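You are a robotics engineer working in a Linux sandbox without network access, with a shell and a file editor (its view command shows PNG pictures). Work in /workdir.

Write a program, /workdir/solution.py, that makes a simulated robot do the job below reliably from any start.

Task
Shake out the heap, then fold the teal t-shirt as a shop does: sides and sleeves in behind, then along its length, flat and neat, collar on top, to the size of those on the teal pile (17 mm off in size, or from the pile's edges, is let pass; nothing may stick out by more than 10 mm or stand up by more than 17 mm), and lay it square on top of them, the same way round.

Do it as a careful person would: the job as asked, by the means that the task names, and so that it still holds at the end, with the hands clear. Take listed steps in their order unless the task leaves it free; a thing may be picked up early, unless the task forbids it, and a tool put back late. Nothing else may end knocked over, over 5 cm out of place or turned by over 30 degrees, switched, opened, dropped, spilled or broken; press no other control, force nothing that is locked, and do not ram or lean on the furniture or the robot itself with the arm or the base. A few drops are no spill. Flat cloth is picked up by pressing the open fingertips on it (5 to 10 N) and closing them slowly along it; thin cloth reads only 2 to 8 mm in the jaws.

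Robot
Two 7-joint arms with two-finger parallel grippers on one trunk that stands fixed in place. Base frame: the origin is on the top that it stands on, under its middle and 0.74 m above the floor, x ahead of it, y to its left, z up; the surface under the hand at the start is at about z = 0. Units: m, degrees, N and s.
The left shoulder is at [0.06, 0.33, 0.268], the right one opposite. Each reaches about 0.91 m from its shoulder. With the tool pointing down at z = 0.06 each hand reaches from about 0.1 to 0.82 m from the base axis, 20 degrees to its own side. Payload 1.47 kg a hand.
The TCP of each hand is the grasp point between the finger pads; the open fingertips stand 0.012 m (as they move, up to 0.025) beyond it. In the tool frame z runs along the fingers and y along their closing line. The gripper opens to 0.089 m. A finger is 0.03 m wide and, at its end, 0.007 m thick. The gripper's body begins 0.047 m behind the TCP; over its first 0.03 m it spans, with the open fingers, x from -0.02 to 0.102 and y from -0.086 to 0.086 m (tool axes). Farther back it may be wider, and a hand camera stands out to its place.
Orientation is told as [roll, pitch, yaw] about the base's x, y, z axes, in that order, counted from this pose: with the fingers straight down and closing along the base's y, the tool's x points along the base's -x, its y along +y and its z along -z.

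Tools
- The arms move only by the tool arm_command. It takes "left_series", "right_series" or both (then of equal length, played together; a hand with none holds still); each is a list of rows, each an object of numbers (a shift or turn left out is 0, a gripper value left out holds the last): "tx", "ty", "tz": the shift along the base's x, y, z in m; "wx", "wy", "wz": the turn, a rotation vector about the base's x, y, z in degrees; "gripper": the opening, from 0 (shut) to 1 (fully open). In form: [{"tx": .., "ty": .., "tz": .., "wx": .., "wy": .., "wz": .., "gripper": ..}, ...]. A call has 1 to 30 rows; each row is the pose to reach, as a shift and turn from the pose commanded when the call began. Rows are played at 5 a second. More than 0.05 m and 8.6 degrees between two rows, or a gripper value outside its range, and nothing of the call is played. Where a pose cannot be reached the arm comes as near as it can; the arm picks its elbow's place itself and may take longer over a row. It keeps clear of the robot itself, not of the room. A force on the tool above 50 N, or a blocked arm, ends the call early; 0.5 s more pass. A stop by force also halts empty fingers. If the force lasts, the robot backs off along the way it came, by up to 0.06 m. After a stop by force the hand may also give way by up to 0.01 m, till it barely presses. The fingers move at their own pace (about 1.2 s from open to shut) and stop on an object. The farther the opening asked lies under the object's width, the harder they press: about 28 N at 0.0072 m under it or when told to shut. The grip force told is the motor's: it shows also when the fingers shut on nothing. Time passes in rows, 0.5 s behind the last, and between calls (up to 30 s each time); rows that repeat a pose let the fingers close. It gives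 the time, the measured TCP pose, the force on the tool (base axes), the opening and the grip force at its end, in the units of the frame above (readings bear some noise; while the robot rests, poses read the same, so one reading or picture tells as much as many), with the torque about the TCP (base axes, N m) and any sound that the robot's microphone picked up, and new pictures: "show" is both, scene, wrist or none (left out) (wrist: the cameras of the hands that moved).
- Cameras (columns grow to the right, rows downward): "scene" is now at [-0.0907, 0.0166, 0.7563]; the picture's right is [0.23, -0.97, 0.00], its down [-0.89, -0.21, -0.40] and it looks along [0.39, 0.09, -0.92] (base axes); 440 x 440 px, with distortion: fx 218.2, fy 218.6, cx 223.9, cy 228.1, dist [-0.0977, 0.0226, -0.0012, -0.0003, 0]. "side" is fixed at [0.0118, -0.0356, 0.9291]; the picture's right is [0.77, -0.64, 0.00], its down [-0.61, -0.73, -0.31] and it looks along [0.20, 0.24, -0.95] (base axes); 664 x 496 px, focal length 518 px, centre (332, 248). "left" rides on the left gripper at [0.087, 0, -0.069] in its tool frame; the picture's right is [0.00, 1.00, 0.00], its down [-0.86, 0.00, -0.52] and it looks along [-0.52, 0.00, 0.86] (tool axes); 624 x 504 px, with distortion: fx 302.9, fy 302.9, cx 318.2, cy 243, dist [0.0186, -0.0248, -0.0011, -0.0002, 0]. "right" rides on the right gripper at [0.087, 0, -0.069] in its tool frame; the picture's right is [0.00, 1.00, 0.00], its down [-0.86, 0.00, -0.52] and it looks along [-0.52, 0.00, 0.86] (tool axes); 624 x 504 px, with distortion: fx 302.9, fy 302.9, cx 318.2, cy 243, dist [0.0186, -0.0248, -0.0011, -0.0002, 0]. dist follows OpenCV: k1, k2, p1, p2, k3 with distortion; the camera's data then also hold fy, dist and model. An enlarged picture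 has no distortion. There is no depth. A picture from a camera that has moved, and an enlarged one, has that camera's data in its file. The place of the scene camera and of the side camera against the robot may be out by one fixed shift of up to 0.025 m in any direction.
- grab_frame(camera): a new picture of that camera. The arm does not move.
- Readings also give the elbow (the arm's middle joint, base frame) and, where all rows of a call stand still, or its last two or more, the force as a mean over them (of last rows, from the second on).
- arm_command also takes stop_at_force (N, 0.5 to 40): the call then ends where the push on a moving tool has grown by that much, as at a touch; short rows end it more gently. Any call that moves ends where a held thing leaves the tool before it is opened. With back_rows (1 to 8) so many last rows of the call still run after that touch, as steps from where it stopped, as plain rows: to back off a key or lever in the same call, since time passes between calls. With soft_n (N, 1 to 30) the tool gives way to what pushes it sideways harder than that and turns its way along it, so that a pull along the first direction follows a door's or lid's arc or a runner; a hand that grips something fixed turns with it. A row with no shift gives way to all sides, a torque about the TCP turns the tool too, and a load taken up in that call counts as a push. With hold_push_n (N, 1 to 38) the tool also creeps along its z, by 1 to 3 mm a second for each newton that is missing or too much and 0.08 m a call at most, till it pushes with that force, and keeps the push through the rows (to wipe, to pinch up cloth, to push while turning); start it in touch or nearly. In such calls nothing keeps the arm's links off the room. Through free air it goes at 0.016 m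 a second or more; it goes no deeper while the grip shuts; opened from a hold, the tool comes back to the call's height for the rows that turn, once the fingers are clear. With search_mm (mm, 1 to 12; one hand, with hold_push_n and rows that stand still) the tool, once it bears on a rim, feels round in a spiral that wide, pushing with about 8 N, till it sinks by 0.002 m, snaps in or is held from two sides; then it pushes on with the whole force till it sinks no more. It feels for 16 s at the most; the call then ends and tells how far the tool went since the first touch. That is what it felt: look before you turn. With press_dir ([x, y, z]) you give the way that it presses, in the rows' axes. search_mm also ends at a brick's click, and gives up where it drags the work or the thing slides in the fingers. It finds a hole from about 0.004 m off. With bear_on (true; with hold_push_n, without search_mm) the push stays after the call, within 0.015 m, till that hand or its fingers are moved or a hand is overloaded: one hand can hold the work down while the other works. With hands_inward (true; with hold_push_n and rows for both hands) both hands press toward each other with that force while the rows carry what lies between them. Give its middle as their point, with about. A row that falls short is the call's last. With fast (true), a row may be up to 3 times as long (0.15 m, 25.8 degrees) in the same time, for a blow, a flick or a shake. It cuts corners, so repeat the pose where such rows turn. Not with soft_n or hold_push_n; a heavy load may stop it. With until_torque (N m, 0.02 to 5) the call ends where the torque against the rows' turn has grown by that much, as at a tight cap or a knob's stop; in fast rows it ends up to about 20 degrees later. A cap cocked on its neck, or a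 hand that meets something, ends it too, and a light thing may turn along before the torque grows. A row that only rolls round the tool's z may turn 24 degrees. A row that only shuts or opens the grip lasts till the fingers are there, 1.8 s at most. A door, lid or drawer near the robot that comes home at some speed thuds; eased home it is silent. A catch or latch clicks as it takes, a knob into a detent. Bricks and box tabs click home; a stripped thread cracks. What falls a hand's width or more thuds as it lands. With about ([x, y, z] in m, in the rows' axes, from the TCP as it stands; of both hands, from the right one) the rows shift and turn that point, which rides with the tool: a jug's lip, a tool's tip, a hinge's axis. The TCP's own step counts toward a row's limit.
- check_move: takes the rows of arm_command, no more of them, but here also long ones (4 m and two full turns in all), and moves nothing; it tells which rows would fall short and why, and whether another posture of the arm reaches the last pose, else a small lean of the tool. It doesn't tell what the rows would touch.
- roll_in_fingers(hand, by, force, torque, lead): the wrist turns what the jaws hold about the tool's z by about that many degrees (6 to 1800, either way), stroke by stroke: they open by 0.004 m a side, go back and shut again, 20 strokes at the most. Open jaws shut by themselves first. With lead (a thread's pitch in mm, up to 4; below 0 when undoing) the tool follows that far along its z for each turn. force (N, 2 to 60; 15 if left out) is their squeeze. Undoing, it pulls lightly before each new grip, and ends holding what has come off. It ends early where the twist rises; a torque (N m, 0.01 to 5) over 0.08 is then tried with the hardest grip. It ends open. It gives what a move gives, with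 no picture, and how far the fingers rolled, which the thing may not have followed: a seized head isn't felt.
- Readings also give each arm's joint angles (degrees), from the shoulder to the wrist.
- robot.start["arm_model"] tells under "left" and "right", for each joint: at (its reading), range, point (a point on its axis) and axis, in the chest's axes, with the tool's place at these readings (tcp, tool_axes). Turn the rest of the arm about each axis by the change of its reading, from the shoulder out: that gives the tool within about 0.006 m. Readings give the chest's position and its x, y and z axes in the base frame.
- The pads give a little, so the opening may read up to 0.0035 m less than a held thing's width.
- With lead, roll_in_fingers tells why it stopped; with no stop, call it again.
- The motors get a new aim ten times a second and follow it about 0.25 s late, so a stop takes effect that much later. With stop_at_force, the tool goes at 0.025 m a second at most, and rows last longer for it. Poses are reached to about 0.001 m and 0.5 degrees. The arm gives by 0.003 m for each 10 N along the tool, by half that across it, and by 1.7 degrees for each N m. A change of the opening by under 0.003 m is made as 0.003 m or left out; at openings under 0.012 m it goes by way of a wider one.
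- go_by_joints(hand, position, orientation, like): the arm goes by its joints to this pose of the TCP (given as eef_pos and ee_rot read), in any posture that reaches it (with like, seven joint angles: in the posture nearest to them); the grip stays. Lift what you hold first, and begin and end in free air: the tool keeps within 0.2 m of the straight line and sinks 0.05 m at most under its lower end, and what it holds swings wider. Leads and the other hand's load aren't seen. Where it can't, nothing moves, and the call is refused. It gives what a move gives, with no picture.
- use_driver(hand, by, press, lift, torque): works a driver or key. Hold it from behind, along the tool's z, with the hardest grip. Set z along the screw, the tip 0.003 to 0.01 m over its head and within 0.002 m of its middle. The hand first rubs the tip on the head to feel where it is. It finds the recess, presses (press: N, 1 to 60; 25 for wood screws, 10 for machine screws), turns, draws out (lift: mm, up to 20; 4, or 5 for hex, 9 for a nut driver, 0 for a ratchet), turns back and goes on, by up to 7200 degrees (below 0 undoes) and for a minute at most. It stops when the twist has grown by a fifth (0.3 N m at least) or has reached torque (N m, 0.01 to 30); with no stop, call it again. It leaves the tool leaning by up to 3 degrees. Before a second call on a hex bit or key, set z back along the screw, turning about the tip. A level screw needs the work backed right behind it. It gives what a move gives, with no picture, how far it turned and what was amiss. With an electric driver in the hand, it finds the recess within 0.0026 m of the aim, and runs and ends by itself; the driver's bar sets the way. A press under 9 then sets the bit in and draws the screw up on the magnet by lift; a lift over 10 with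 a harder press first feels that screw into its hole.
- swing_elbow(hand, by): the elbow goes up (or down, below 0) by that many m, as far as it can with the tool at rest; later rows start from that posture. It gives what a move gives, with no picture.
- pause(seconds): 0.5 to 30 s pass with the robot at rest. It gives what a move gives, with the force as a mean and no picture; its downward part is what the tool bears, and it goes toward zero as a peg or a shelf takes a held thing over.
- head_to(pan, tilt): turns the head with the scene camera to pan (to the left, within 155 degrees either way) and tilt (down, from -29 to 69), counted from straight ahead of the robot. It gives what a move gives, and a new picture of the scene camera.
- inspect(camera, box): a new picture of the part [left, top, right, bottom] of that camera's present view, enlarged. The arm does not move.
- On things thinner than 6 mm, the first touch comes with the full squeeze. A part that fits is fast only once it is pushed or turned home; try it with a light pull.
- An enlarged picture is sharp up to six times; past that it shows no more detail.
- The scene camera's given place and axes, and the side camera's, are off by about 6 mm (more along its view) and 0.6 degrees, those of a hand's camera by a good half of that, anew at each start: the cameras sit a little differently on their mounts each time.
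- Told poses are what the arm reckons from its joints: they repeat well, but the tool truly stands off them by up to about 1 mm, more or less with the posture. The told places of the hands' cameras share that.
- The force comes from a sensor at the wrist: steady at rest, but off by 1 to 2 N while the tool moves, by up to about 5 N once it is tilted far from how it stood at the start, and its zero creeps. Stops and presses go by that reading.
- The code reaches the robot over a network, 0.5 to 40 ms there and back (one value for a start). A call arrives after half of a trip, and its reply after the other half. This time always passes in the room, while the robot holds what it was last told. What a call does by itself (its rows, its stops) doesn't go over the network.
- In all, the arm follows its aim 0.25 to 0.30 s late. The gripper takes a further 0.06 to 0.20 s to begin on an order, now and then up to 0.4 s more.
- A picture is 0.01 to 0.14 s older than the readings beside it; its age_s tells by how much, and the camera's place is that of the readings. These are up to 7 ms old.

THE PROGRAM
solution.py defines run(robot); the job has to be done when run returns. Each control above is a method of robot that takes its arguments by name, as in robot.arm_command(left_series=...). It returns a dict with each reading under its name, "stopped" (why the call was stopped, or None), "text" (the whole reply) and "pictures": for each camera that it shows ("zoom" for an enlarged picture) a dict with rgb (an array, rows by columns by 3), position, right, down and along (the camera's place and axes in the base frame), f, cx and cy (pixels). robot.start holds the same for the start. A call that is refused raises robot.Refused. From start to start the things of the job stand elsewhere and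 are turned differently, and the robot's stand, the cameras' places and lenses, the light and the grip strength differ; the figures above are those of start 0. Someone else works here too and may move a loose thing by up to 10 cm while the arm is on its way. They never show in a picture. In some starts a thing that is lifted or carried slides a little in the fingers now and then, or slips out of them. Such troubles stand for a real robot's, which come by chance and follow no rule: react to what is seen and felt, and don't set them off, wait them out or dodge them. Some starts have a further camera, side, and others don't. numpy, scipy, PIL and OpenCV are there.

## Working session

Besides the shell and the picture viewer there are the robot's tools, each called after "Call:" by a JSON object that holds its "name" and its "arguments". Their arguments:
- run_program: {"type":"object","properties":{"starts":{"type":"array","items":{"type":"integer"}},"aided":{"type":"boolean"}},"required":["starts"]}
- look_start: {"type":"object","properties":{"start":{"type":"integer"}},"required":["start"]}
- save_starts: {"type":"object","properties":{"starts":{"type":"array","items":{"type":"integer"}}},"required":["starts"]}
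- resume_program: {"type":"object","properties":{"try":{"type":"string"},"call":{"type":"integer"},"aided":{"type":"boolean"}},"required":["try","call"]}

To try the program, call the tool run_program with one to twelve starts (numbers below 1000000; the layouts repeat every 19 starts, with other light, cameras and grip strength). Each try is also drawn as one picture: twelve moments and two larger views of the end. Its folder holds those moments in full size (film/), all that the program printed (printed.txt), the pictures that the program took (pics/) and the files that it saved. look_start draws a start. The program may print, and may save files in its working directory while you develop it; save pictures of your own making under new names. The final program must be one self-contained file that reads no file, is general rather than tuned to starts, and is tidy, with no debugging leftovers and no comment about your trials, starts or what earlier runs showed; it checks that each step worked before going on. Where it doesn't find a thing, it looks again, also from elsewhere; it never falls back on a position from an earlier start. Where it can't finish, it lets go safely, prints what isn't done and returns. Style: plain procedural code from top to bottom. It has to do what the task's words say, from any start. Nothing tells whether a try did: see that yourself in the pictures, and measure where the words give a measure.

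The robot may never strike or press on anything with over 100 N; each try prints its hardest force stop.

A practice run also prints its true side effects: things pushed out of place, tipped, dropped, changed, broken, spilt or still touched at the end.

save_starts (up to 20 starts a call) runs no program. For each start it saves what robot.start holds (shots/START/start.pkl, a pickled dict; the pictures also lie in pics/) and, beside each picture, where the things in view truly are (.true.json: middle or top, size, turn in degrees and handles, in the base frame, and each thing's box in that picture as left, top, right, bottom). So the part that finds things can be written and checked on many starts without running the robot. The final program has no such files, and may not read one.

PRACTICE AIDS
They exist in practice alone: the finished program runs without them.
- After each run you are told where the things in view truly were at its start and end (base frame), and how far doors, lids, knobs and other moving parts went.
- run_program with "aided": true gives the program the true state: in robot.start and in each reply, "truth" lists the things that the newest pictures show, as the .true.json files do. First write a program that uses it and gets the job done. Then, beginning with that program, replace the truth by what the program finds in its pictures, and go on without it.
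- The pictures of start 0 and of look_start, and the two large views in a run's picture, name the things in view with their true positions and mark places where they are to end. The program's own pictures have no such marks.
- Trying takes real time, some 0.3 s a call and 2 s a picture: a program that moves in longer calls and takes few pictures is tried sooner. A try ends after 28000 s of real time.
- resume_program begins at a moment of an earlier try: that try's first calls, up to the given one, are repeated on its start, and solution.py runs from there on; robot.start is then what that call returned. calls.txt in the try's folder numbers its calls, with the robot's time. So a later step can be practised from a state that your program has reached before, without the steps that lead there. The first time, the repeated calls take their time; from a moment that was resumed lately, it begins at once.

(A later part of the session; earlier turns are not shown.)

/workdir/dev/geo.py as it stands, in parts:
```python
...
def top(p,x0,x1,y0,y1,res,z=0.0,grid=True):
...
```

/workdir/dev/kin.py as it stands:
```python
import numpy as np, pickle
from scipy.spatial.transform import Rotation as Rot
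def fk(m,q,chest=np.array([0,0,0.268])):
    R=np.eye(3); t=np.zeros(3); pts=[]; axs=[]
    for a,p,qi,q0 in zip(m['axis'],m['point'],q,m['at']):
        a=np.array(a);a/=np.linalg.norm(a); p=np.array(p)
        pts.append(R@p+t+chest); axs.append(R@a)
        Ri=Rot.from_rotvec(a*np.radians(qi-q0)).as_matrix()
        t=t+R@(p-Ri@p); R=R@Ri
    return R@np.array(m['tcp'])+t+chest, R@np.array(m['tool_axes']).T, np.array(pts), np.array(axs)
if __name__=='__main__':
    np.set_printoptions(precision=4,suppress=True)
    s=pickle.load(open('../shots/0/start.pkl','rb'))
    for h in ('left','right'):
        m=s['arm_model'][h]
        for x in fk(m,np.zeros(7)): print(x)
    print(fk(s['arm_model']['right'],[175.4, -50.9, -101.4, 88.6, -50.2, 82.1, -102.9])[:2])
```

Call:
{"name": "run_program", "arguments": {"starts": [0,3,1,2], "aided": true}}

```text
start 0: the program ran to its end; ended at 55 s after 29 calls; force stops 1, the hardest at 50 N; side effects: none; picture: runs/005_start0/film.png
truly, at the start (base frame, m): teal t-shirt middle [0.169, 0.057, 0.032], its own corners (two of the hem, then the upper outer ends) [[0.165, 0.136, 0.001], [0.174, 0.064, 0.001], [0.071, 0.008, 0.001], [0.246, 0.112, 0.001]], the middle of its top edge [0.147, -0.027, 0.005], 20% lying open
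truly, at the end (base frame, m): teal t-shirt middle [0.526, 0.146, 0.025], its own corners (two of the hem, then the upper outer ends) [[0.394, 0.169, 0.002], [0.445, 0.169, 0.006], [0.402, 0.087, 0.002], [0.546, 0.194, 0.001]], the middle of its top edge [0.488, 0.089, 0.01], 21% lying open
-79]
    own [[0.461, 0.167, 0.245], [0.477, 0.144, 0.313], [0.474, 0.082, 0.254], [0.53, 0.198, 0.33]] neck [0.52, 0.102, 0.299] open 0.13 top 0.464 c [0.484, 0.141, 0.369]
   >> 44.2 the left wrist leant on something, up to 36 N / hardest press of base, trunk or arm so far: 48 N / stops so far: 2 / stopped in row 2 (left hand): the arm was blocked (hand on something outside); the commanded pose is now the measured one
stretch t 44.2 real 256 | l [0.4883, 0.1993, 0.4345] F[0.8, -0.1, -0.7] gap 0.005 q[-5, -6, 9, 93, 22, 92, -85] | r [0.4838, -0.1942, 0.4392] F[-0.2, -0.5, -0.4] gap 0.0 q[5, -8, 0, 94, 22, 90, -80]
    own [[0.458, 0.177, 0.245], [0.474, 0.15, 0.312], [0.476, 0.093, 0.25], [0.528, 0.203, 0.33]] neck [0.517, 0.108, 0.298] open 0.13 top 0.464 c [0.481, 0.145, 0.369]
   >> 45.3 the left wrist leant on something, up to 118 N / hardest press of base, trunk or arm so far: 54 N / stops so far: 3, the hardest at 50 N / stopped in row 3 (right hand): the force on the tool passed its limit at 50 N (the readings are from after the stop); the commanded pose is now the measured one
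shaken t 45.3 real 264 | l [0.4768, 0.1921, 0.4863] F[0.8, -0.2, -0.1] gap 0.005 q[-4, -7, 8, 86, 25, 97, -82] | r [0.4764, -0.1908, 0.4849] F[0.2, -0.2, 0.4] gap 0.0 q[5, -7, 0, 87, 24, 96, -81]
    own [[0.456, 0.171, 0.281], [0.449, 0.163, 0.345], [0.439, 0.088, 0.299], [0.535, 0.199, 0.381]] neck [0.49, 0.102, 0.346] open 0.14 top 0.516 c [0.464, 0.145, 0.415]
   >> 50.7 hardest press of base, trunk or arm so far: 54 N / stops so far: 3, the hardest at 50 N
laid t 50.7 real 294 | l [0.6013, 0.1911, 0.0391] F[0.4, 0.0, 2.2] gap 0.0053 q[-4, 32, 13, 110, 29, 39, -106] | r [0.6006, -0.1915, 0.0391] F[0.0, -0.2, 0.0] gap 0.0 q[4, 31, 2, 109, 35, 42, -110]
    own [[0.398, 0.172, 0.002], [0.449, 0.171, 0.006], [0.406, 0.089, 0.002], [0.56, 0.192, 0.001]] neck [0.49, 0.09, 0.011] open 0.2 top 0.083 c [0.531, 0.146, 0.025]
   >> 52.0 hardest press of base, trunk or arm so far: 54 N / stops so far: 3, the hardest at 50 N
   >> 54.8 hardest press of base, trunk or arm so far: 54 N / stops so far: 3, the hardest at 50 N
off t 54.8 real 316 | l [0.6005, 0.1912, 0.289] F[1.0, -0.1, 0.0] gap 0.0399 q[-6, 13, 12, 94, 23, 71, -91] | r [0.6004, -0.1914, 0.2898] F[0.1, -0.1, 0.0] gap 0.0399 q[3, 13, 0, 94, 25, 72, -93]
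    own [[0.394, 0.169, 0.002], [0.445, 0.169, 0.006], [0.402, 0.087, 0.002], [0.546, 0.194, 0.001]] neck [0.488, 0.089, 0.01] open 0.21 top 0.082 c [0.526, 0.146, 0.025]

start 3: the program ran to its end; ended at 67 s after 29 calls; force stops 1, the hardest at 50 N; side effects: none; picture: runs/005_start3/film.png
truly, at the start (base frame, m): teal t-shirt middle [0.151, 0.063, 0.032], its own corners (two of the hem, then the upper outer ends) [[0.155, -0.016, 0.001], [0.146, 0.056, 0.001], [0.249, 0.112, 0.001], [0.074, 0.008, 0.001]], the middle of its top edge [0.173, 0.147, 0.005], 20% lying open; folded teal t-shirt middle [0.089, 0.508, 0.031], turned -95.0 degrees
truly, at the end (base frame, m): teal t-shirt middle [0.539, 0.063, 0.018], its own corners (two of the hem, then the upper outer ends) [[0.434, 0.122, 0.002], [0.512, 0.125, 0.009], [0.602, 0.177, 0.013], [0.588, -0.187, 0.009]], the middle of its top edge [0.472, 0.041, 0.01], 28% lying open

    own [[0.539, 0.121, 0.26], [0.501, 0.128, 0.334], [0.498, 0.171, 0.417], [0.477, -0.19, 0.428]] neck [0.48, 0.037, 0.31] open 0.21 top 0.444 c [0.484, 0.065, 0.368]
   >> 55.5 the right wrist leant on something, up to 58 N / hardest press of base, trunk or arm so far: 112 N / stops so far: 2, the hardest at 50 N / stopped in row 2 (left hand): the arm was blocked; the commanded pose is now the measured one
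stretch t 55.5 real 271 | l [0.4922, 0.1956, 0.4397] F[0.0, -0.7, -0.5] gap 0.0032 q[-15, -7, 18, 94, 26, 90, -75] | r [0.4658, -0.1918, 0.4379] F[-0.2, -0.1, -0.1] gap 0.0028 q[11, -11, -5, 98, 21, 90, -79]
    own [[0.516, 0.125, 0.256], [0.493, 0.13, 0.332], [0.494, 0.171, 0.417], [0.465, -0.19, 0.419]] neck [0.467, 0.04, 0.307] open 0.19 top 0.436 c [0.475, 0.067, 0.365]
   >> 56.7 the left wrist leant on something, up to 416 N / hardest press of base, trunk or arm so far: 112 N / stops so far: 3, the hardest at 50 N / stopped in row 3 (right hand): the arm was blocked; the commanded pose is now the measured one
shaken t 56.7 real 279 | l [0.4751, 0.1901, 0.484] F[-0.3, -0.5, 0.0] gap 0.0036 q[-13, -7, 16, 86, 26, 98, -82] | r [0.474, -0.1894, 0.4878] F[-0.5, 0.3, 0.4] gap 0.0028 q[12, -7, -6, 86, 24, 97, -81]
    own [[0.48, 0.115, 0.282], [0.477, 0.122, 0.374], [0.474, 0.166, 0.462], [0.474, -0.186, 0.47]] neck [0.45, 0.036, 0.35] open 0.19 top 0.487 c [0.464, 0.059, 0.401]
   >> 62.7 the right wrist leant on something, up to 12 N / hardest press of base, trunk or arm so far: 112 N / stops so far: 3, the hardest at 50 N
laid t 62.7 real 312 | l [0.6003, 0.189, 0.0393] F[0.1, -0.5, 1.3] gap 0.0036 q[-12, 33, 21, 110, 22, 37, -101] | r [0.6009, -0.1895, 0.0374] F[-0.3, 0.0, 0.1] gap 0.0028 q[10, 31, -3, 108, 40, 43, -112]
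    own [[0.438, 0.128, 0.002], [0.52, 0.13, 0.01], [0.598, 0.164, 0.018], [0.6, -0.186, 0.02]] neck [0.483, 0.048, 0.022] open 0.25 top 0.063 c [0.546, 0.064, 0.02]
   >> 64.1 hardest press of base, trunk or arm so far: 112 N / stops so far: 3, the hardest at 50 N
   >> 66.9 hardest press of base, trunk or arm so far: 112 N / stops so far: 3, the hardest at 50 N
off t 66.9 real 327 | l [0.6003, 0.1885, 0.2892] F[-0.1, -0.1, 0.4] gap 0.0396 q[-15, 13, 22, 94, 20, 70, -89] | r [0.6006, -0.1897, 0.2866] F[0.1, 0.1, 0.3] gap 0.0396 q[9, 13, -5, 94, 27, 72, -93]
    own [[0.434, 0.122, 0.002], [0.512, 0.125, 0.009], [0.602, 0.177, 0.013], [0.588, -0.187, 0.009]] neck [0.472, 0.041, 0.01] open 0.28 top 0.063 c [0.539, 0.063, 0.018]

start 1: the program ran to its end; ended at 48 s after 24 calls; force stops 0; side effects: none; picture: runs/005_start1/film.png
truly, at the start (base frame, m): teal t-shirt middle [0.485, 0.274, 0.032], its own corners (two of the hem, then the upper outer ends) [[0.538, 0.333, 0.001], [0.493, 0.276, 0.001], [0.381, 0.309, 0.001], [0.578, 0.259, 0.001]], the middle of its top edge [0.41, 0.231, 0.005], 20% lying open; folded teal t-shirt middle [0.264, -0.012, 0.031], turned 64.0 degrees; folded teal t-shirt middle [0.25, -0.012, 0.01], turned 61.0 degrees
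truly, at the end (base frame, m): teal t-shirt middle [0.421, 0.466, 0.022], its own corners (two of the hem, then the upper outer ends) [[0.555, 0.616, 0.002], [0.345, 0.424, 0.002], [0.265, 0.294, 0.001], [0.529, 0.526, 0.001]], the middle of its top edge [0.424, 0.462, 0.014], 29% lying open
 0.478 c [0.542, 0.247, 0.372]
   >> 42.0 stopped in row 3 (right hand): the force on the tool changed by as much as was asked; the commanded pose now lies on the row's line, as far along as the tool got
stretch t 42.0 real 305 | l [0.6518, 0.3508, 0.4791] F[-0.7, -1.2, -0.2] gap 0.005 q[2, 28, 1, 38, -12, 102, 44] | r [0.3493, 0.0482, 0.4797] F[1.0, 1.1, 0.1] gap 0.0017 q[50, -16, 2, 101, -3, 70, 9]
    own [[0.653, 0.345, 0.182], [0.431, 0.147, 0.171], [0.38, 0.061, 0.457], [0.674, 0.37, 0.411]] neck [0.523, 0.227, 0.37] open 0.15 top 0.48 c [0.537, 0.242, 0.37]
   >> 43.9 left hand out of reach, approached as far as the arm can: row 2 (row 2: the arm is stretched; short by 0.023 m and 0.0 degrees)
shaken t 43.9 real 315 | l [0.6591, 0.336, 0.4787] F[-0.2, -0.8, -0.2] gap 0.005 q[4, 37, 0, 23, -12, 109, 44] | r [0.3804, 0.0233, 0.4798] F[0.6, 0.7, -0.2] gap 0.0017 q[48, -16, 0, 101, -1, 70, 3]
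    own [[0.673, 0.33, 0.18], [0.475, 0.107, 0.166], [0.41, 0.037, 0.458], [0.684, 0.353, 0.41]] neck [0.545, 0.203, 0.363] open 0.17 top 0.479 c [0.559, 0.219, 0.366]
   >> 46.5 the left forearm leant on something, up to 25 N / stops so far: 1 / stopped in row 10 (left hand): the arm was blocked; the commanded pose is now the measured one
laid t 46.5 real 329 | l [0.4547, 0.5406, 0.4242] F[-0.6, -0.2, -0.2] gap 0.005 q[-12, -16, -10, 105, -8, 76, 23] | r [0.1583, 0.2455, 0.4246] F[0.9, 0.9, -1.9] gap 0.0017 q[60, 7, 28, 83, -21, 71, 46]
    own [[0.44, 0.552, 0.125], [0.212, 0.371, 0.115], [0.188, 0.258, 0.4], [0.48, 0.559, 0.355]] neck [0.346, 0.402, 0.309] open 0.23 top 0.419 c [0.341, 0.437, 0.31]
   >> 47.5 the left forearm leant on something, up to 58 N / hardest press of base, trunk or arm so far: 58 N / stops so far: 2 / stopped in row 1 (left hand): the arm was blocked (forearm on something outside); the commanded pose is now the measured one
   >> 48.4 the left forearm leant on something, up to 33 N / hardest press of base, trunk or arm so far: 58 N / stops so far: 3 / stopped in row 1 (left hand): the arm was blocked (forearm on something outside); the commanded pose is now the measured one
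off t 48.4 real 344 | l [0.4541, 0.5396, 0.4234] F[0.2, -0.3, 0.4] gap 0.0396 q[-12, -16, -10, 105, -8, 76, 23] | r [0.1604, 0.245, 0.4256] F[-0.2, 0.1, 0.4] gap 0.0396 q[60, 7, 28, 83, -21, 71, 46]
    own [[0.555, 0.616, 0.002], [0.345, 0.424, 0.002], [0.265, 0.294, 0.001], [0.529, 0.526, 0.001]] neck [0.424, 0.462, 0.014] open 0.29 top 0.07 c [0.421, 0.466, 0.022]

start 2: the program ran to its end; ended at 52 s after 24 calls; force stops 0; side effects: none; picture: runs/005_start2/film.png
truly, at the start (base frame, m): teal t-shirt middle [0.476, 0.292, 0.032], its own corners (two of the hem, then the upper outer ends) [[0.424, 0.232, 0.001], [0.468, 0.29, 0.001], [0.581, 0.257, 0.001], [0.383, 0.307, 0.001]], the middle of its top edge [0.551, 0.335, 0.005], 20% lying open; folded teal t-shirt middle [0.222, -0.096, 0.031], turned 59.0 degrees; folded teal t-shirt middle [0.206, -0.097, 0.01], turned 57.0 degrees
truly, at the end (base frame, m): teal t-shirt middle [0.414, 0.46, 0.019], its own corners (two of the hem, then the upper outer ends) [[0.324, 0.318, 0.002], [0.502, 0.492, 0.002], [0.562, 0.639, 0.013], [0.266, 0.316, 0.006]], the middle of its top edge [0.419, 0.497, 0.011], 32% lying open
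.073, 0.187], [0.615, 0.305, 0.212], [0.654, 0.354, 0.469], [0.34, 0.071, 0.371]] neck [0.496, 0.22, 0.368] open 0.16 top 0.482 c [0.499, 0.192, 0.373]
   >> 45.1 stopped in row 3 (right hand): the force on the tool changed by as much as was asked; the commanded pose now lies on the row's line, as far along as the tool got
stretch t 45.1 real 266 | l [0.6483, 0.3465, 0.479] F[-2.9, -3.6, -0.3] gap 0.0048 q[2, 27, 2, 40, -12, 102, 45] | r [0.3523, 0.0517, 0.4807] F[3.1, 2.8, -0.2] gap 0.002 q[49, -15, 3, 100, -2, 70, 8]
    own [[0.408, 0.087, 0.194], [0.617, 0.296, 0.212], [0.661, 0.359, 0.466], [0.345, 0.056, 0.368]] neck [0.499, 0.216, 0.381] open 0.13 top 0.479 c [0.498, 0.191, 0.377]
   >> 46.9 left hand out of reach, approached as far as the arm can: row 2 (row 2: the arm is stretched; short by 0.018 m and 0.0 degrees)
shaken t 46.9 real 277 | l [0.6591, 0.33, 0.4809] F[-2.0, -2.5, -0.2] gap 0.0048 q[5, 38, 0, 20, -12, 110, 45] | r [0.3831, 0.0283, 0.4801] F[2.0, 1.7, 0.0] gap 0.002 q[47, -14, 1, 99, -1, 70, 3]
    own [[0.463, 0.038, 0.194], [0.65, 0.267, 0.209], [0.672, 0.343, 0.468], [0.369, 0.029, 0.367]] neck [0.517, 0.198, 0.375] open 0.19 top 0.481 c [0.523, 0.168, 0.374]
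   >> 49.5 the left forearm leant on something, up to 19 N / stops so far: 1 / stopped in row 10 (left hand): the arm was blocked; the commanded pose is now the measured one
laid t 49.5 real 293 | l [0.4673, 0.5194, 0.427] F[-1.8, -2.4, 0.0] gap 0.0048 q[-6, -15, -12, 104, -9, 77, 26] | r [0.1811, 0.2301, 0.4269] F[0.9, 2.6, -2.1] gap 0.002 q[57, 4, 27, 86, -18, 70, 43]
    own [[0.216, 0.289, 0.135], [0.443, 0.461, 0.148], [0.481, 0.533, 0.415], [0.187, 0.213, 0.316]] neck [0.321, 0.393, 0.318] open 0.16 top 0.428 c [0.32, 0.369, 0.319]
   >> 50.9 the left forearm leant on something, up to 53 N / hardest press of base, trunk or arm so far: 52 N / stops so far: 1
   >> 51.6 the left forearm leant on something, up to 57 N / hardest press of base, trunk or arm so far: 56 N / stops so far: 2 / stopped in row 2 (left hand): the arm was blocked (forearm on something outside); the commanded pose is now the measured one
off t 51.6 real 307 | l [0.4673, 0.5186, 0.4271] F[-0.2, -0.4, 0.4] gap 0.0394 q[-6, -15, -12, 104, -9, 77, 26] | r [0.1842, 0.229, 0.4325] F[0.3, -0.6, 2.1] gap 0.0401 q[57, 4, 27, 86, -19, 70, 43]
    own [[0.324, 0.318, 0.002], [0.502, 0.492, 0.002], [0.562, 0.639, 0.013], [0.266, 0.316, 0.006]] neck [0.419, 0.497, 0.011] open 0.32 top 0.058 c [0.414, 0.46, 0.019]
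```

```bash
cd /workdir; cat > dev/mont.py <<'E'
import sys,cv2,numpy as np,glob
# usage: mont.py height cols files...
H=int(sys.argv[1]);C=int(sys.argv[2]);fs=sys.argv[3:]
ims=[]
for f in fs:
    x=cv2.imread(f); x=cv2.resize(x,(int(x.shape[1]*H/x.shape[0]),H),interpolation=cv2.INTER_AREA)
    t=f.split('/'); cv2.putText(x,(t[1][-9:]+' ' if len(t)>2 else '')+t[-1][:-4],(3,14),0,.5,(0,0,255),1); ims.append(x)
rows=[np.hstack(ims[i:i+C]) for i in range(0,len(ims),C)]
W=max(r.shape[1] for r in rows)
cv2.imwrite('/tmp/a.png',np.vstack([np.pad(r,((0,0),(0,W-r.shape[1]),(0,0))) for r in rows]))
E
ls runs/005_start1/pics/*.png runs/005_start3/pics/*.png | xargs -n1 basename | tr '\n' ' '; grep -h -E "pinched|lifted|above|^up" runs/005_start*/printed.txt | cut -c1-140; python3 dev/mont.py 400 4 $(ls runs/005_start1/pics/*.png | tail -n +6 | sed -n '2,3p;6p;8p') $(ls runs/005_start3/pics/*.png | tail -n +6| sed -n '1,3p;6p')
```

```text
000_left.png 000_right.png 000_scene.png 000_side.png 004_scene.png 005_zoom.png 007_left.png 013_right.png 017_zoom.png 019_scene.png 021_scene.png 023_scene.png 025_scene.png 028_zoom.png 000_left.png 000_right.png 000_scene.png 000_side.png 004_scene.png 012_zoom.png 015_left.png 021_right.png 025_zoom.png 027_scene.png 029_scene.png 031_scene.png 034_scene.png 037_zoom.png above t 22.8 real 94 | l [0.4155, 0.1089, 0.0369] F[-0.2, 0.8, 6.5] gap 0.0399 q[5, 12, 25, 139, -10, 29, -49]
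pinched t 31.4 real 179 | l [0.4156, 0.1088, 0.0364] F[-1.8, -0.1, 7.1] gap 0.0089 q[5, 12, 25, 139, -10, 29, -49]
lifted t 33.0 real 191 | l [0.4381, 0.1689, 0.0775] F[-0.2, -0.3, -0.3] gap 0.0053 q[-1, 4, 24, 140, -2, 35, -63]
above t 35.5 real 206 | r [0.3643, -0.0331, 0.0342] F[0.0, 0.0, 0.2] gap 0.0399 q[13, 14, 29, 138, -13, 29, -2]
pinched t 38.9 real 224 | r [0.3652, -0.0326, 0.025] F[-0.5, -1.2, 6.6] gap 0.0 q[14, 16, 28, 138, -16, 28, -1]
lifted t 40.0 real 231 | r [0.3459, -0.0918, 0.0763] F[-0.2, 0.0, -0.1] gap 0.0 q[7, -3, 32, 148, 2, 34, -19]
up t 43.0 real 250 | l [0.4914, 0.1964, 0.4348] F[0.8, 0.0, -0.6] gap 0.005 q[-5, -6, 9, 93, 22, 91, -84] | r [0.4853, -0.1897, 0.439] F[0.0
above t 12.7 real 15 | l [0.5641, 0.2609, 0.0354] F[0.3, -0.2, 0.4] gap 0.0396 q[-3, 24, 11, 119, -8, 36, 4]
pinched t 20.9 real 86 | l [0.565, 0.2617, 0.0312] F[-0.1, 1.1, 7.2] gap 0.0089 q[-3, 25, 11, 119, -9, 35, 4]
lifted t 22.4 real 99 | l [0.6191, 0.2456, 0.0769] F[0.4, 0.0, -0.3] gap 0.0053 q[-2, 29, 12, 104, -8, 47, 4]
above t 26.8 real 143 | r [0.3964, 0.2962, 0.0446] F[0.3, 0.2, 0.6] gap 0.0403 q[58, 47, 3, 85, -5, 27, 83]
pinched t 35.8 real 226 | r [0.3974, 0.299, 0.0268] F[-0.2, 0.6, 8.0] gap 0.0017 q[58, 49, 3, 85, -5, 24, 83]
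lifted t 37.1 real 255 | r [0.3351, 0.3149, 0.0722] F[0.1, -0.3, 0.5] gap 0.0013 q[65, 42, 2, 88, -5, 28, 90]
up t 40.4 real 292 | l [0.6418, 0.3409, 0.4799] F[-0.4, -0.9, 0.2] gap 0.005 q[2, 24, 2, 44, -12, 100, 46] | r [0.3594, 0.0581, 0.4803] F[0.
above t 12.4 real 14 | l [0.5668, 0.2619, 0.0348] F[-0.1, 0.0, -0.1] gap 0.0394 q[-5, 25, 13, 118, -9, 36, -4]
pinched t 20.4 real 71 | l [0.5687, 0.2626, 0.0279] F[-0.8, 1.3, 7.1] gap 0.0082 q[-4, 26, 12, 118, -10, 35, -3]
lifted t 21.9 real 81 | l [0.6225, 0.2471, 0.0755] F[-0.2, 0.0, -0.1] gap 0.0048 q[-2, 30, 12, 103, -8, 48, -3]
above t 26.3 real 110 | r [0.4041, 0.2961, 0.0433] F[0.1, -0.2, 0.5] gap 0.0394 q[57, 48, 4, 84, -5, 27, 73]
pinched t 39.1 real 226 | r [0.4052, 0.2982, 0.0313] F[-0.1, -0.4, 6.6] gap 0.002 q[57, 50, 4, 83, -6, 26, 73]
lifted t 40.4 real 235 | r [0.3387, 0.3176, 0.0734] F[0.2, -0.4, 0.2] gap 0.002 q[64, 43, 2, 87, -6, 30, 80]
up t 43.7 real 257 | l [0.6413, 0.3407, 0.481] F[-1.5, -2.1, -0.1] gap 0.0048 q[2, 24, 2, 45, -12, 100, 46] | r [0.3591, 0.0586, 0.4809] F[1
above t 30.3 real 106 | l [0.4607, 0.1144, 0.0337] F[0.0, -0.4, 0.7] gap 0.04 q[-9, 21, 36, 130, -23, 34, 98]
pinched t 38.7 real 170 | l [0.4629, 0.1134, 0.029] F[0.6, -0.1, 5.7] gap 0.0072 q[-8, 22, 35, 130, -23, 32, 99]
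lifted t 40.2 real 180 | l [0.5027, 0.1577, 0.0768] F[0.0, -0.4, -0.3] gap 0.004 q[-16, 17, 37, 126, -16, 41, 86]
above t 43.8 real 200 | r [0.2906, -0.0527, 0.0345] F[-0.1, 0.1, -0.1] gap 0.0396 q[3, 4, 46, 151, -7, 25, 17]
pinched t 47.8 real 222 | r [0.2925, -0.0521, 0.0269] F[-0.1, -1.5, 8.4] gap 0.0028 q[3, 7, 44, 151, -11, 24, 20]
lifted t 49.0 real 229 | r [0.2468, -0.0958, 0.0774] F[0.1, -0.5, 0.0] gap 0.0028 q[11, -21, 43, 161, 25, 37, -4]
up t 53.6 real 259 | l [0.496, 0.1954, 0.4387] F[0.0, 0.0, -1.9] gap 0.0032 q[-15, -7, 18, 93, 25, 90, -74] | r [0.4783, -0.1917, 0.4463] F[
```

View /tmp/a.png

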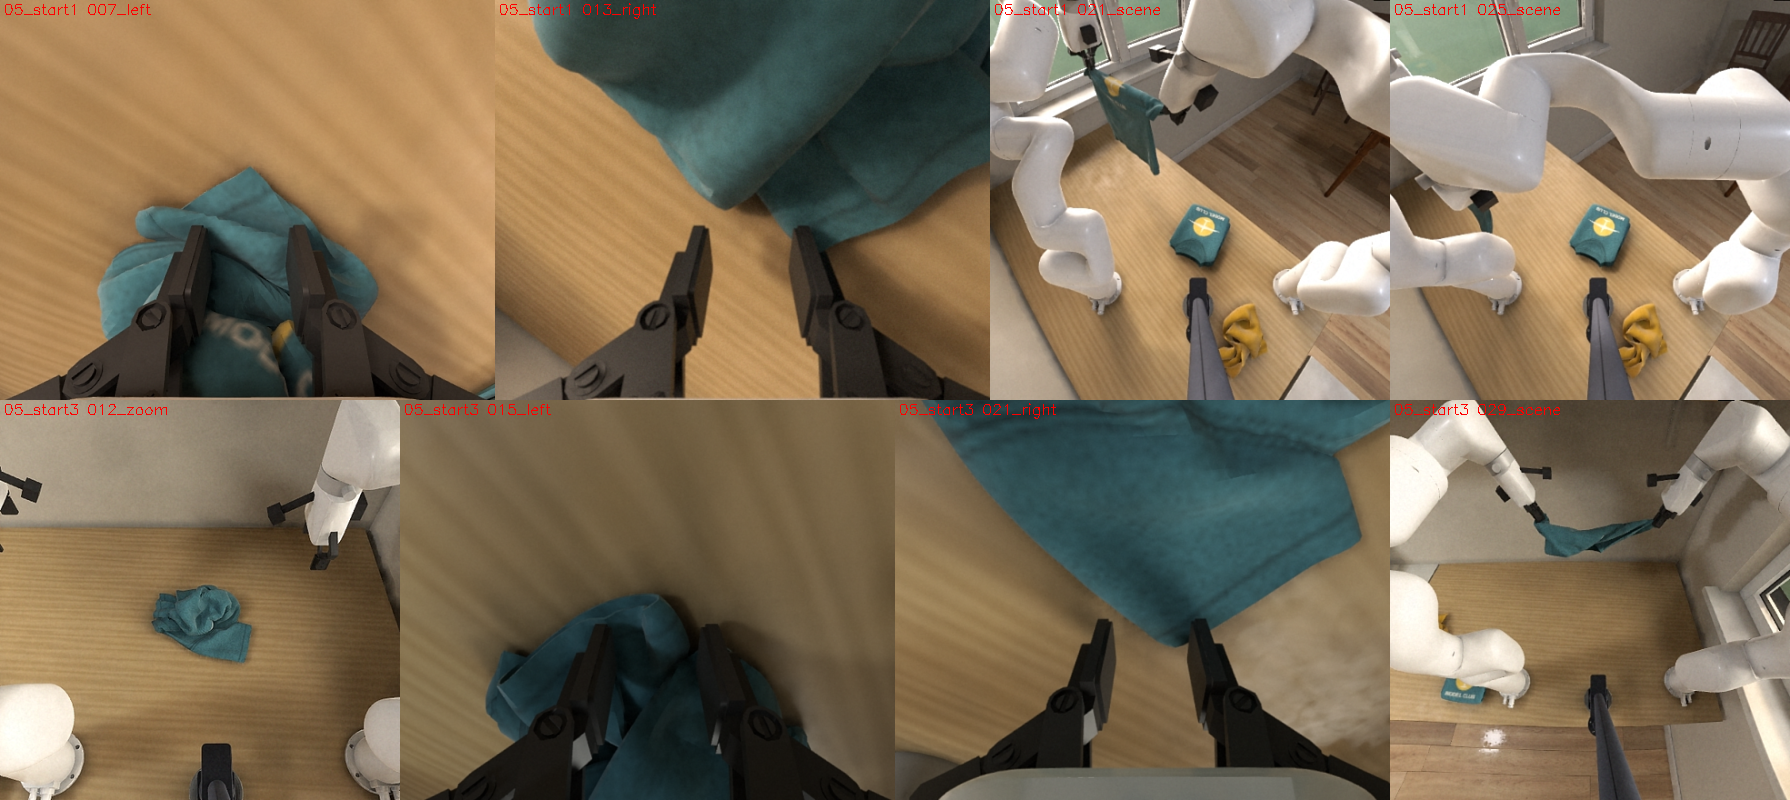

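```bash
cd /workdir/dev; cat >> geo.py <<'E'
import json
def load(f):
    f=f[:-4] if f.endswith('.png') else f
    p=json.load(open(f+'.json')); p['rgb']=cv2.imread(f+'.png')[...,::-1].copy(); return p
def ray(p,u,v):
    K=np.array([[p['f'],0,p['cx']],[0,p.get('fy',p['f']),p['cy']],[0,0,1]])
    x=cv2.undistortPointsIter(np.array([[[u,v]]],float),K,np.array(p.get('dist',[0]*5),float),None,None,(3,50,1e-9))[0,0]
    return x[0]*np.array(p['right'])+x[1]*np.array(p['down'])+np.array(p['along'])
def ground(p,u,v,z=0):
    d=ray(p,u,v); o=np.array(p['position']); return o+d*(z-o[2])/d[2]
E
python3 -c "
from geo import *
np.set_printoptions(precision=3,suppress=True)
a=load('../runs/004_start0/pics/001_scene'); b=load('../runs/004_start1/pics/002_scene')
nB=np.array([-.72,.695,0])
print('wall foot A',ground(a,220,364))
for name,pa,pb in [('front top',(220,222),[(273,176),(230,270),(181,372)]),('front bottom',(220,230),[(277,178),(238,275),(190,385)]),('board top',(220,125),[(160,30),(225,92)])]:
    da=ray(a,*pa); oa=np.array(a['position'])
    for q in pb:
        db=ray(b,*q); ob=np.array(b['position'])
        A=np.array([[da[0],-db@nB],[da[2],-db[2]]]); r=np.array([(ob@nB-0.417)-(oa[0]-0.73),ob[2]-oa[2]])
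        s=np.linalg.solve(A,r); P=oa+s[0]*da; print(name,'from wall',round(0.73-P[0],3),'z',round(P[2],3))
for q in [(396,228)]:
    d=ray(a,*q); print(np.array(a['position'])+d*(0.62-a['position'][0])/d[0])
from kin import *
s=pickle.load(open('../shots/0/start.pkl','rb'))
print(fk(s['arm_model']['left'],[-5, -6, 9, 93, 22, 91, -84])[2][3:])
print(fk(s['arm_model']['left'],[-12, -16, -10, 105, -8, 76, 23])[2][2:])
print(fk(s['arm_model']['right'],[129.6, -49.7, -84.7, 112.6, -50.9, 79.0, -121.2])[2][2:])
ims=[]
for i in [1,4,8]:
    s=pickle.load(open(f'../shots/{i}/start.pkl','rb'))
    ims.append(top(s['pictures']['scene'],-.4,1.1,-.6,1.0,.003))
ims2=[]
for i in [5,13,17]:
    s=pickle.load(open(f'../shots/{i}/start.pkl','rb'))
    ims2.append(top(s['pictures']['scene'],-.2,.9,-.6,1.0,.003))
cv2.imwrite('/tmp/a.png',np.vstack([np.hstack(ims),np.hstack(ims2)]))
"; grep -h ">>" ../runs/005_start0/printed.txt | head -3 | cut -c1-250
```

```text
wall foot A [0.729 0.019 0.   ]
front top from wall 0.237 z 0.723
front top from wall 0.229 z 0.721
front top from wall 0.227 z 0.72
front bottom from wall 0.251 z 0.706
front bottom from wall 0.233 z 0.701
front bottom from wall 0.228 z 0.7
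board top from wall 0.12 z 0.971
board top from wall 0.106 z 0.973
[ 0.62  -0.568  0.673]
[[0.082 0.324 0.565]
 [0.419 0.299 0.66 ]
 [0.419 0.299 0.66 ]
 [0.495 0.258 0.572]]
[[-0.019  0.313  0.55 ]
 [ 0.028  0.333  0.564]
 [ 0.344  0.462  0.646]
 [ 0.344  0.462  0.646]
 [ 0.432  0.505  0.572]]
[[ 0.202 -0.502  0.458]
 [ 0.241 -0.467  0.461]
 [ 0.464 -0.196  0.447]
 [ 0.464 -0.196  0.447]
 [ 0.502 -0.129  0.35 ]]
   >> 43.0 the left wrist leant on something, up to 82 N / stops so far: 1 / stopped in row 12 (left hand): the arm was blocked (hand on something outside); the commanded pose is now the measured one
   >> 44.2 the left wrist leant on something, up to 36 N / hardest press of base, trunk or arm so far: 48 N / stops so far: 2 / stopped in row 2 (left hand): the arm was blocked (hand on something outside); the commanded pose is now the measured one
   >> 45.3 the left wrist leant on something, up to 118 N / hardest press of base, trunk or arm so far: 54 N / stops so far: 3, the hardest at 50 N / stopped in row 3 (right hand): the force on the tool passed its limit at 50 N (the readings are from
```

View /tmp/a.png

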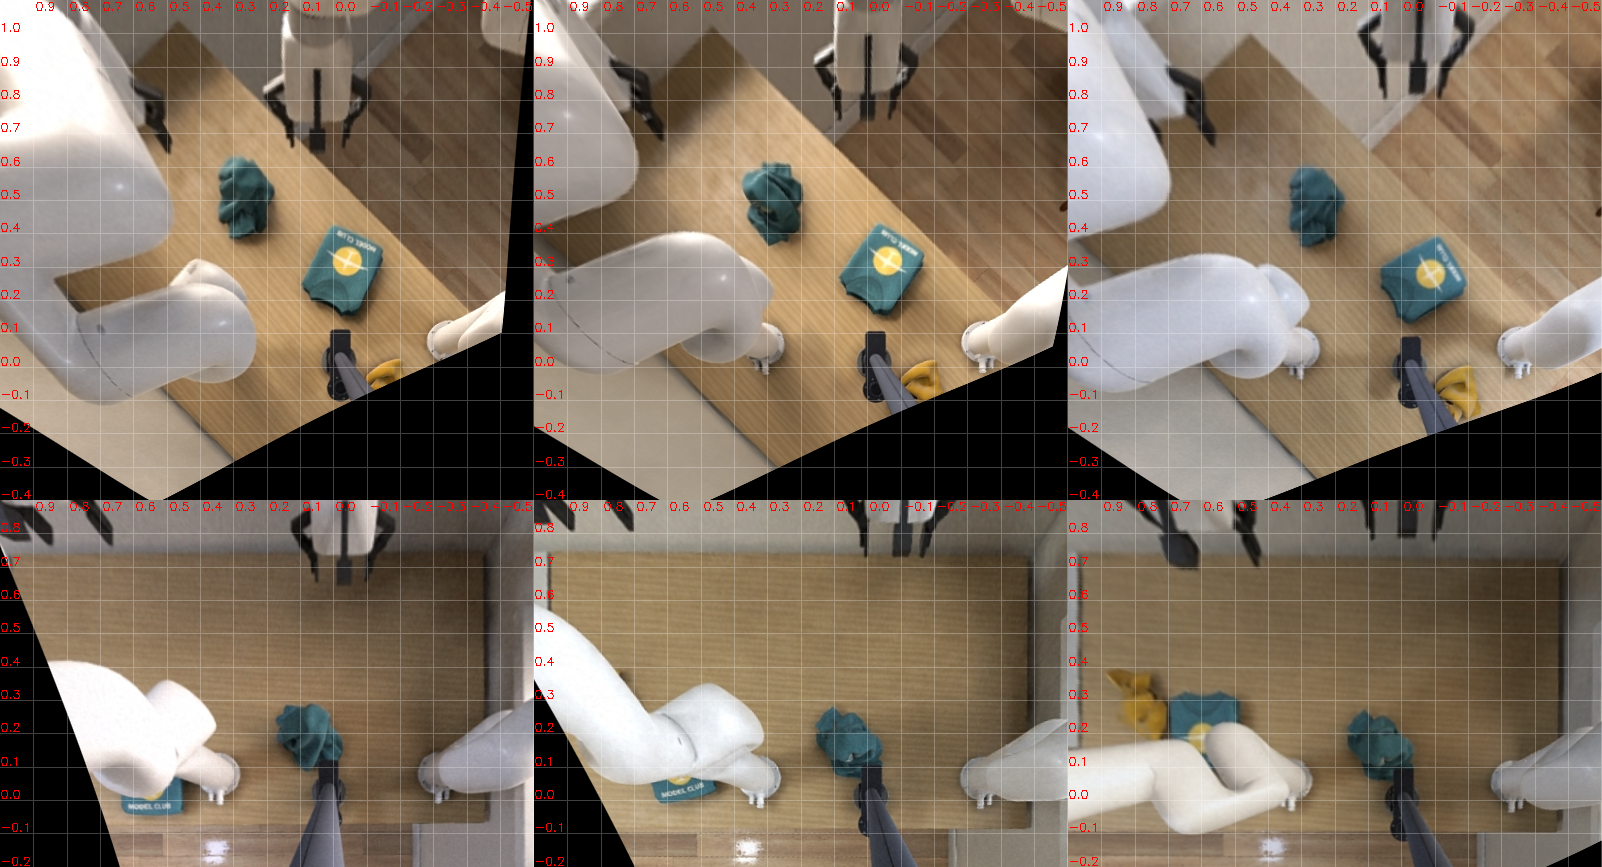

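```bash
cd /workdir
cd dev; python3 -c "
from geo import *
import pickle,json
ims=[]
for i in [1,4,3]:
    s=pickle.load(open(f'../shots/{i}/start.pkl','rb')); t=json.load(open(f'../shots/{i}/pics/000_scene.true.json'))['things'][0]
    c=t['centre']; res=.0006
    im=top(s['pictures']['side'],c[0]-.16,c[0]+.16,c[1]-.16,c[1]+.16,res,grid=False)
    im=np.clip(im*(130/im.mean()),0,255).astype('u1')
    for n,p in zip('HhSsN',t['own_corners']+[t['neck']]):
        q=(int((c[1]+.16-p[1])/res),int((c[0]+.16-p[0])/res)); cv2.circle(im,q,4,(0,0,255),-1); cv2.putText(im,n,q,0,.8,(0,0,255),2)
    ims.append(im[:530,:530])
cv2.imwrite('/tmp/a.png',np.hstack(ims))
"
```

```text
(no output)
```

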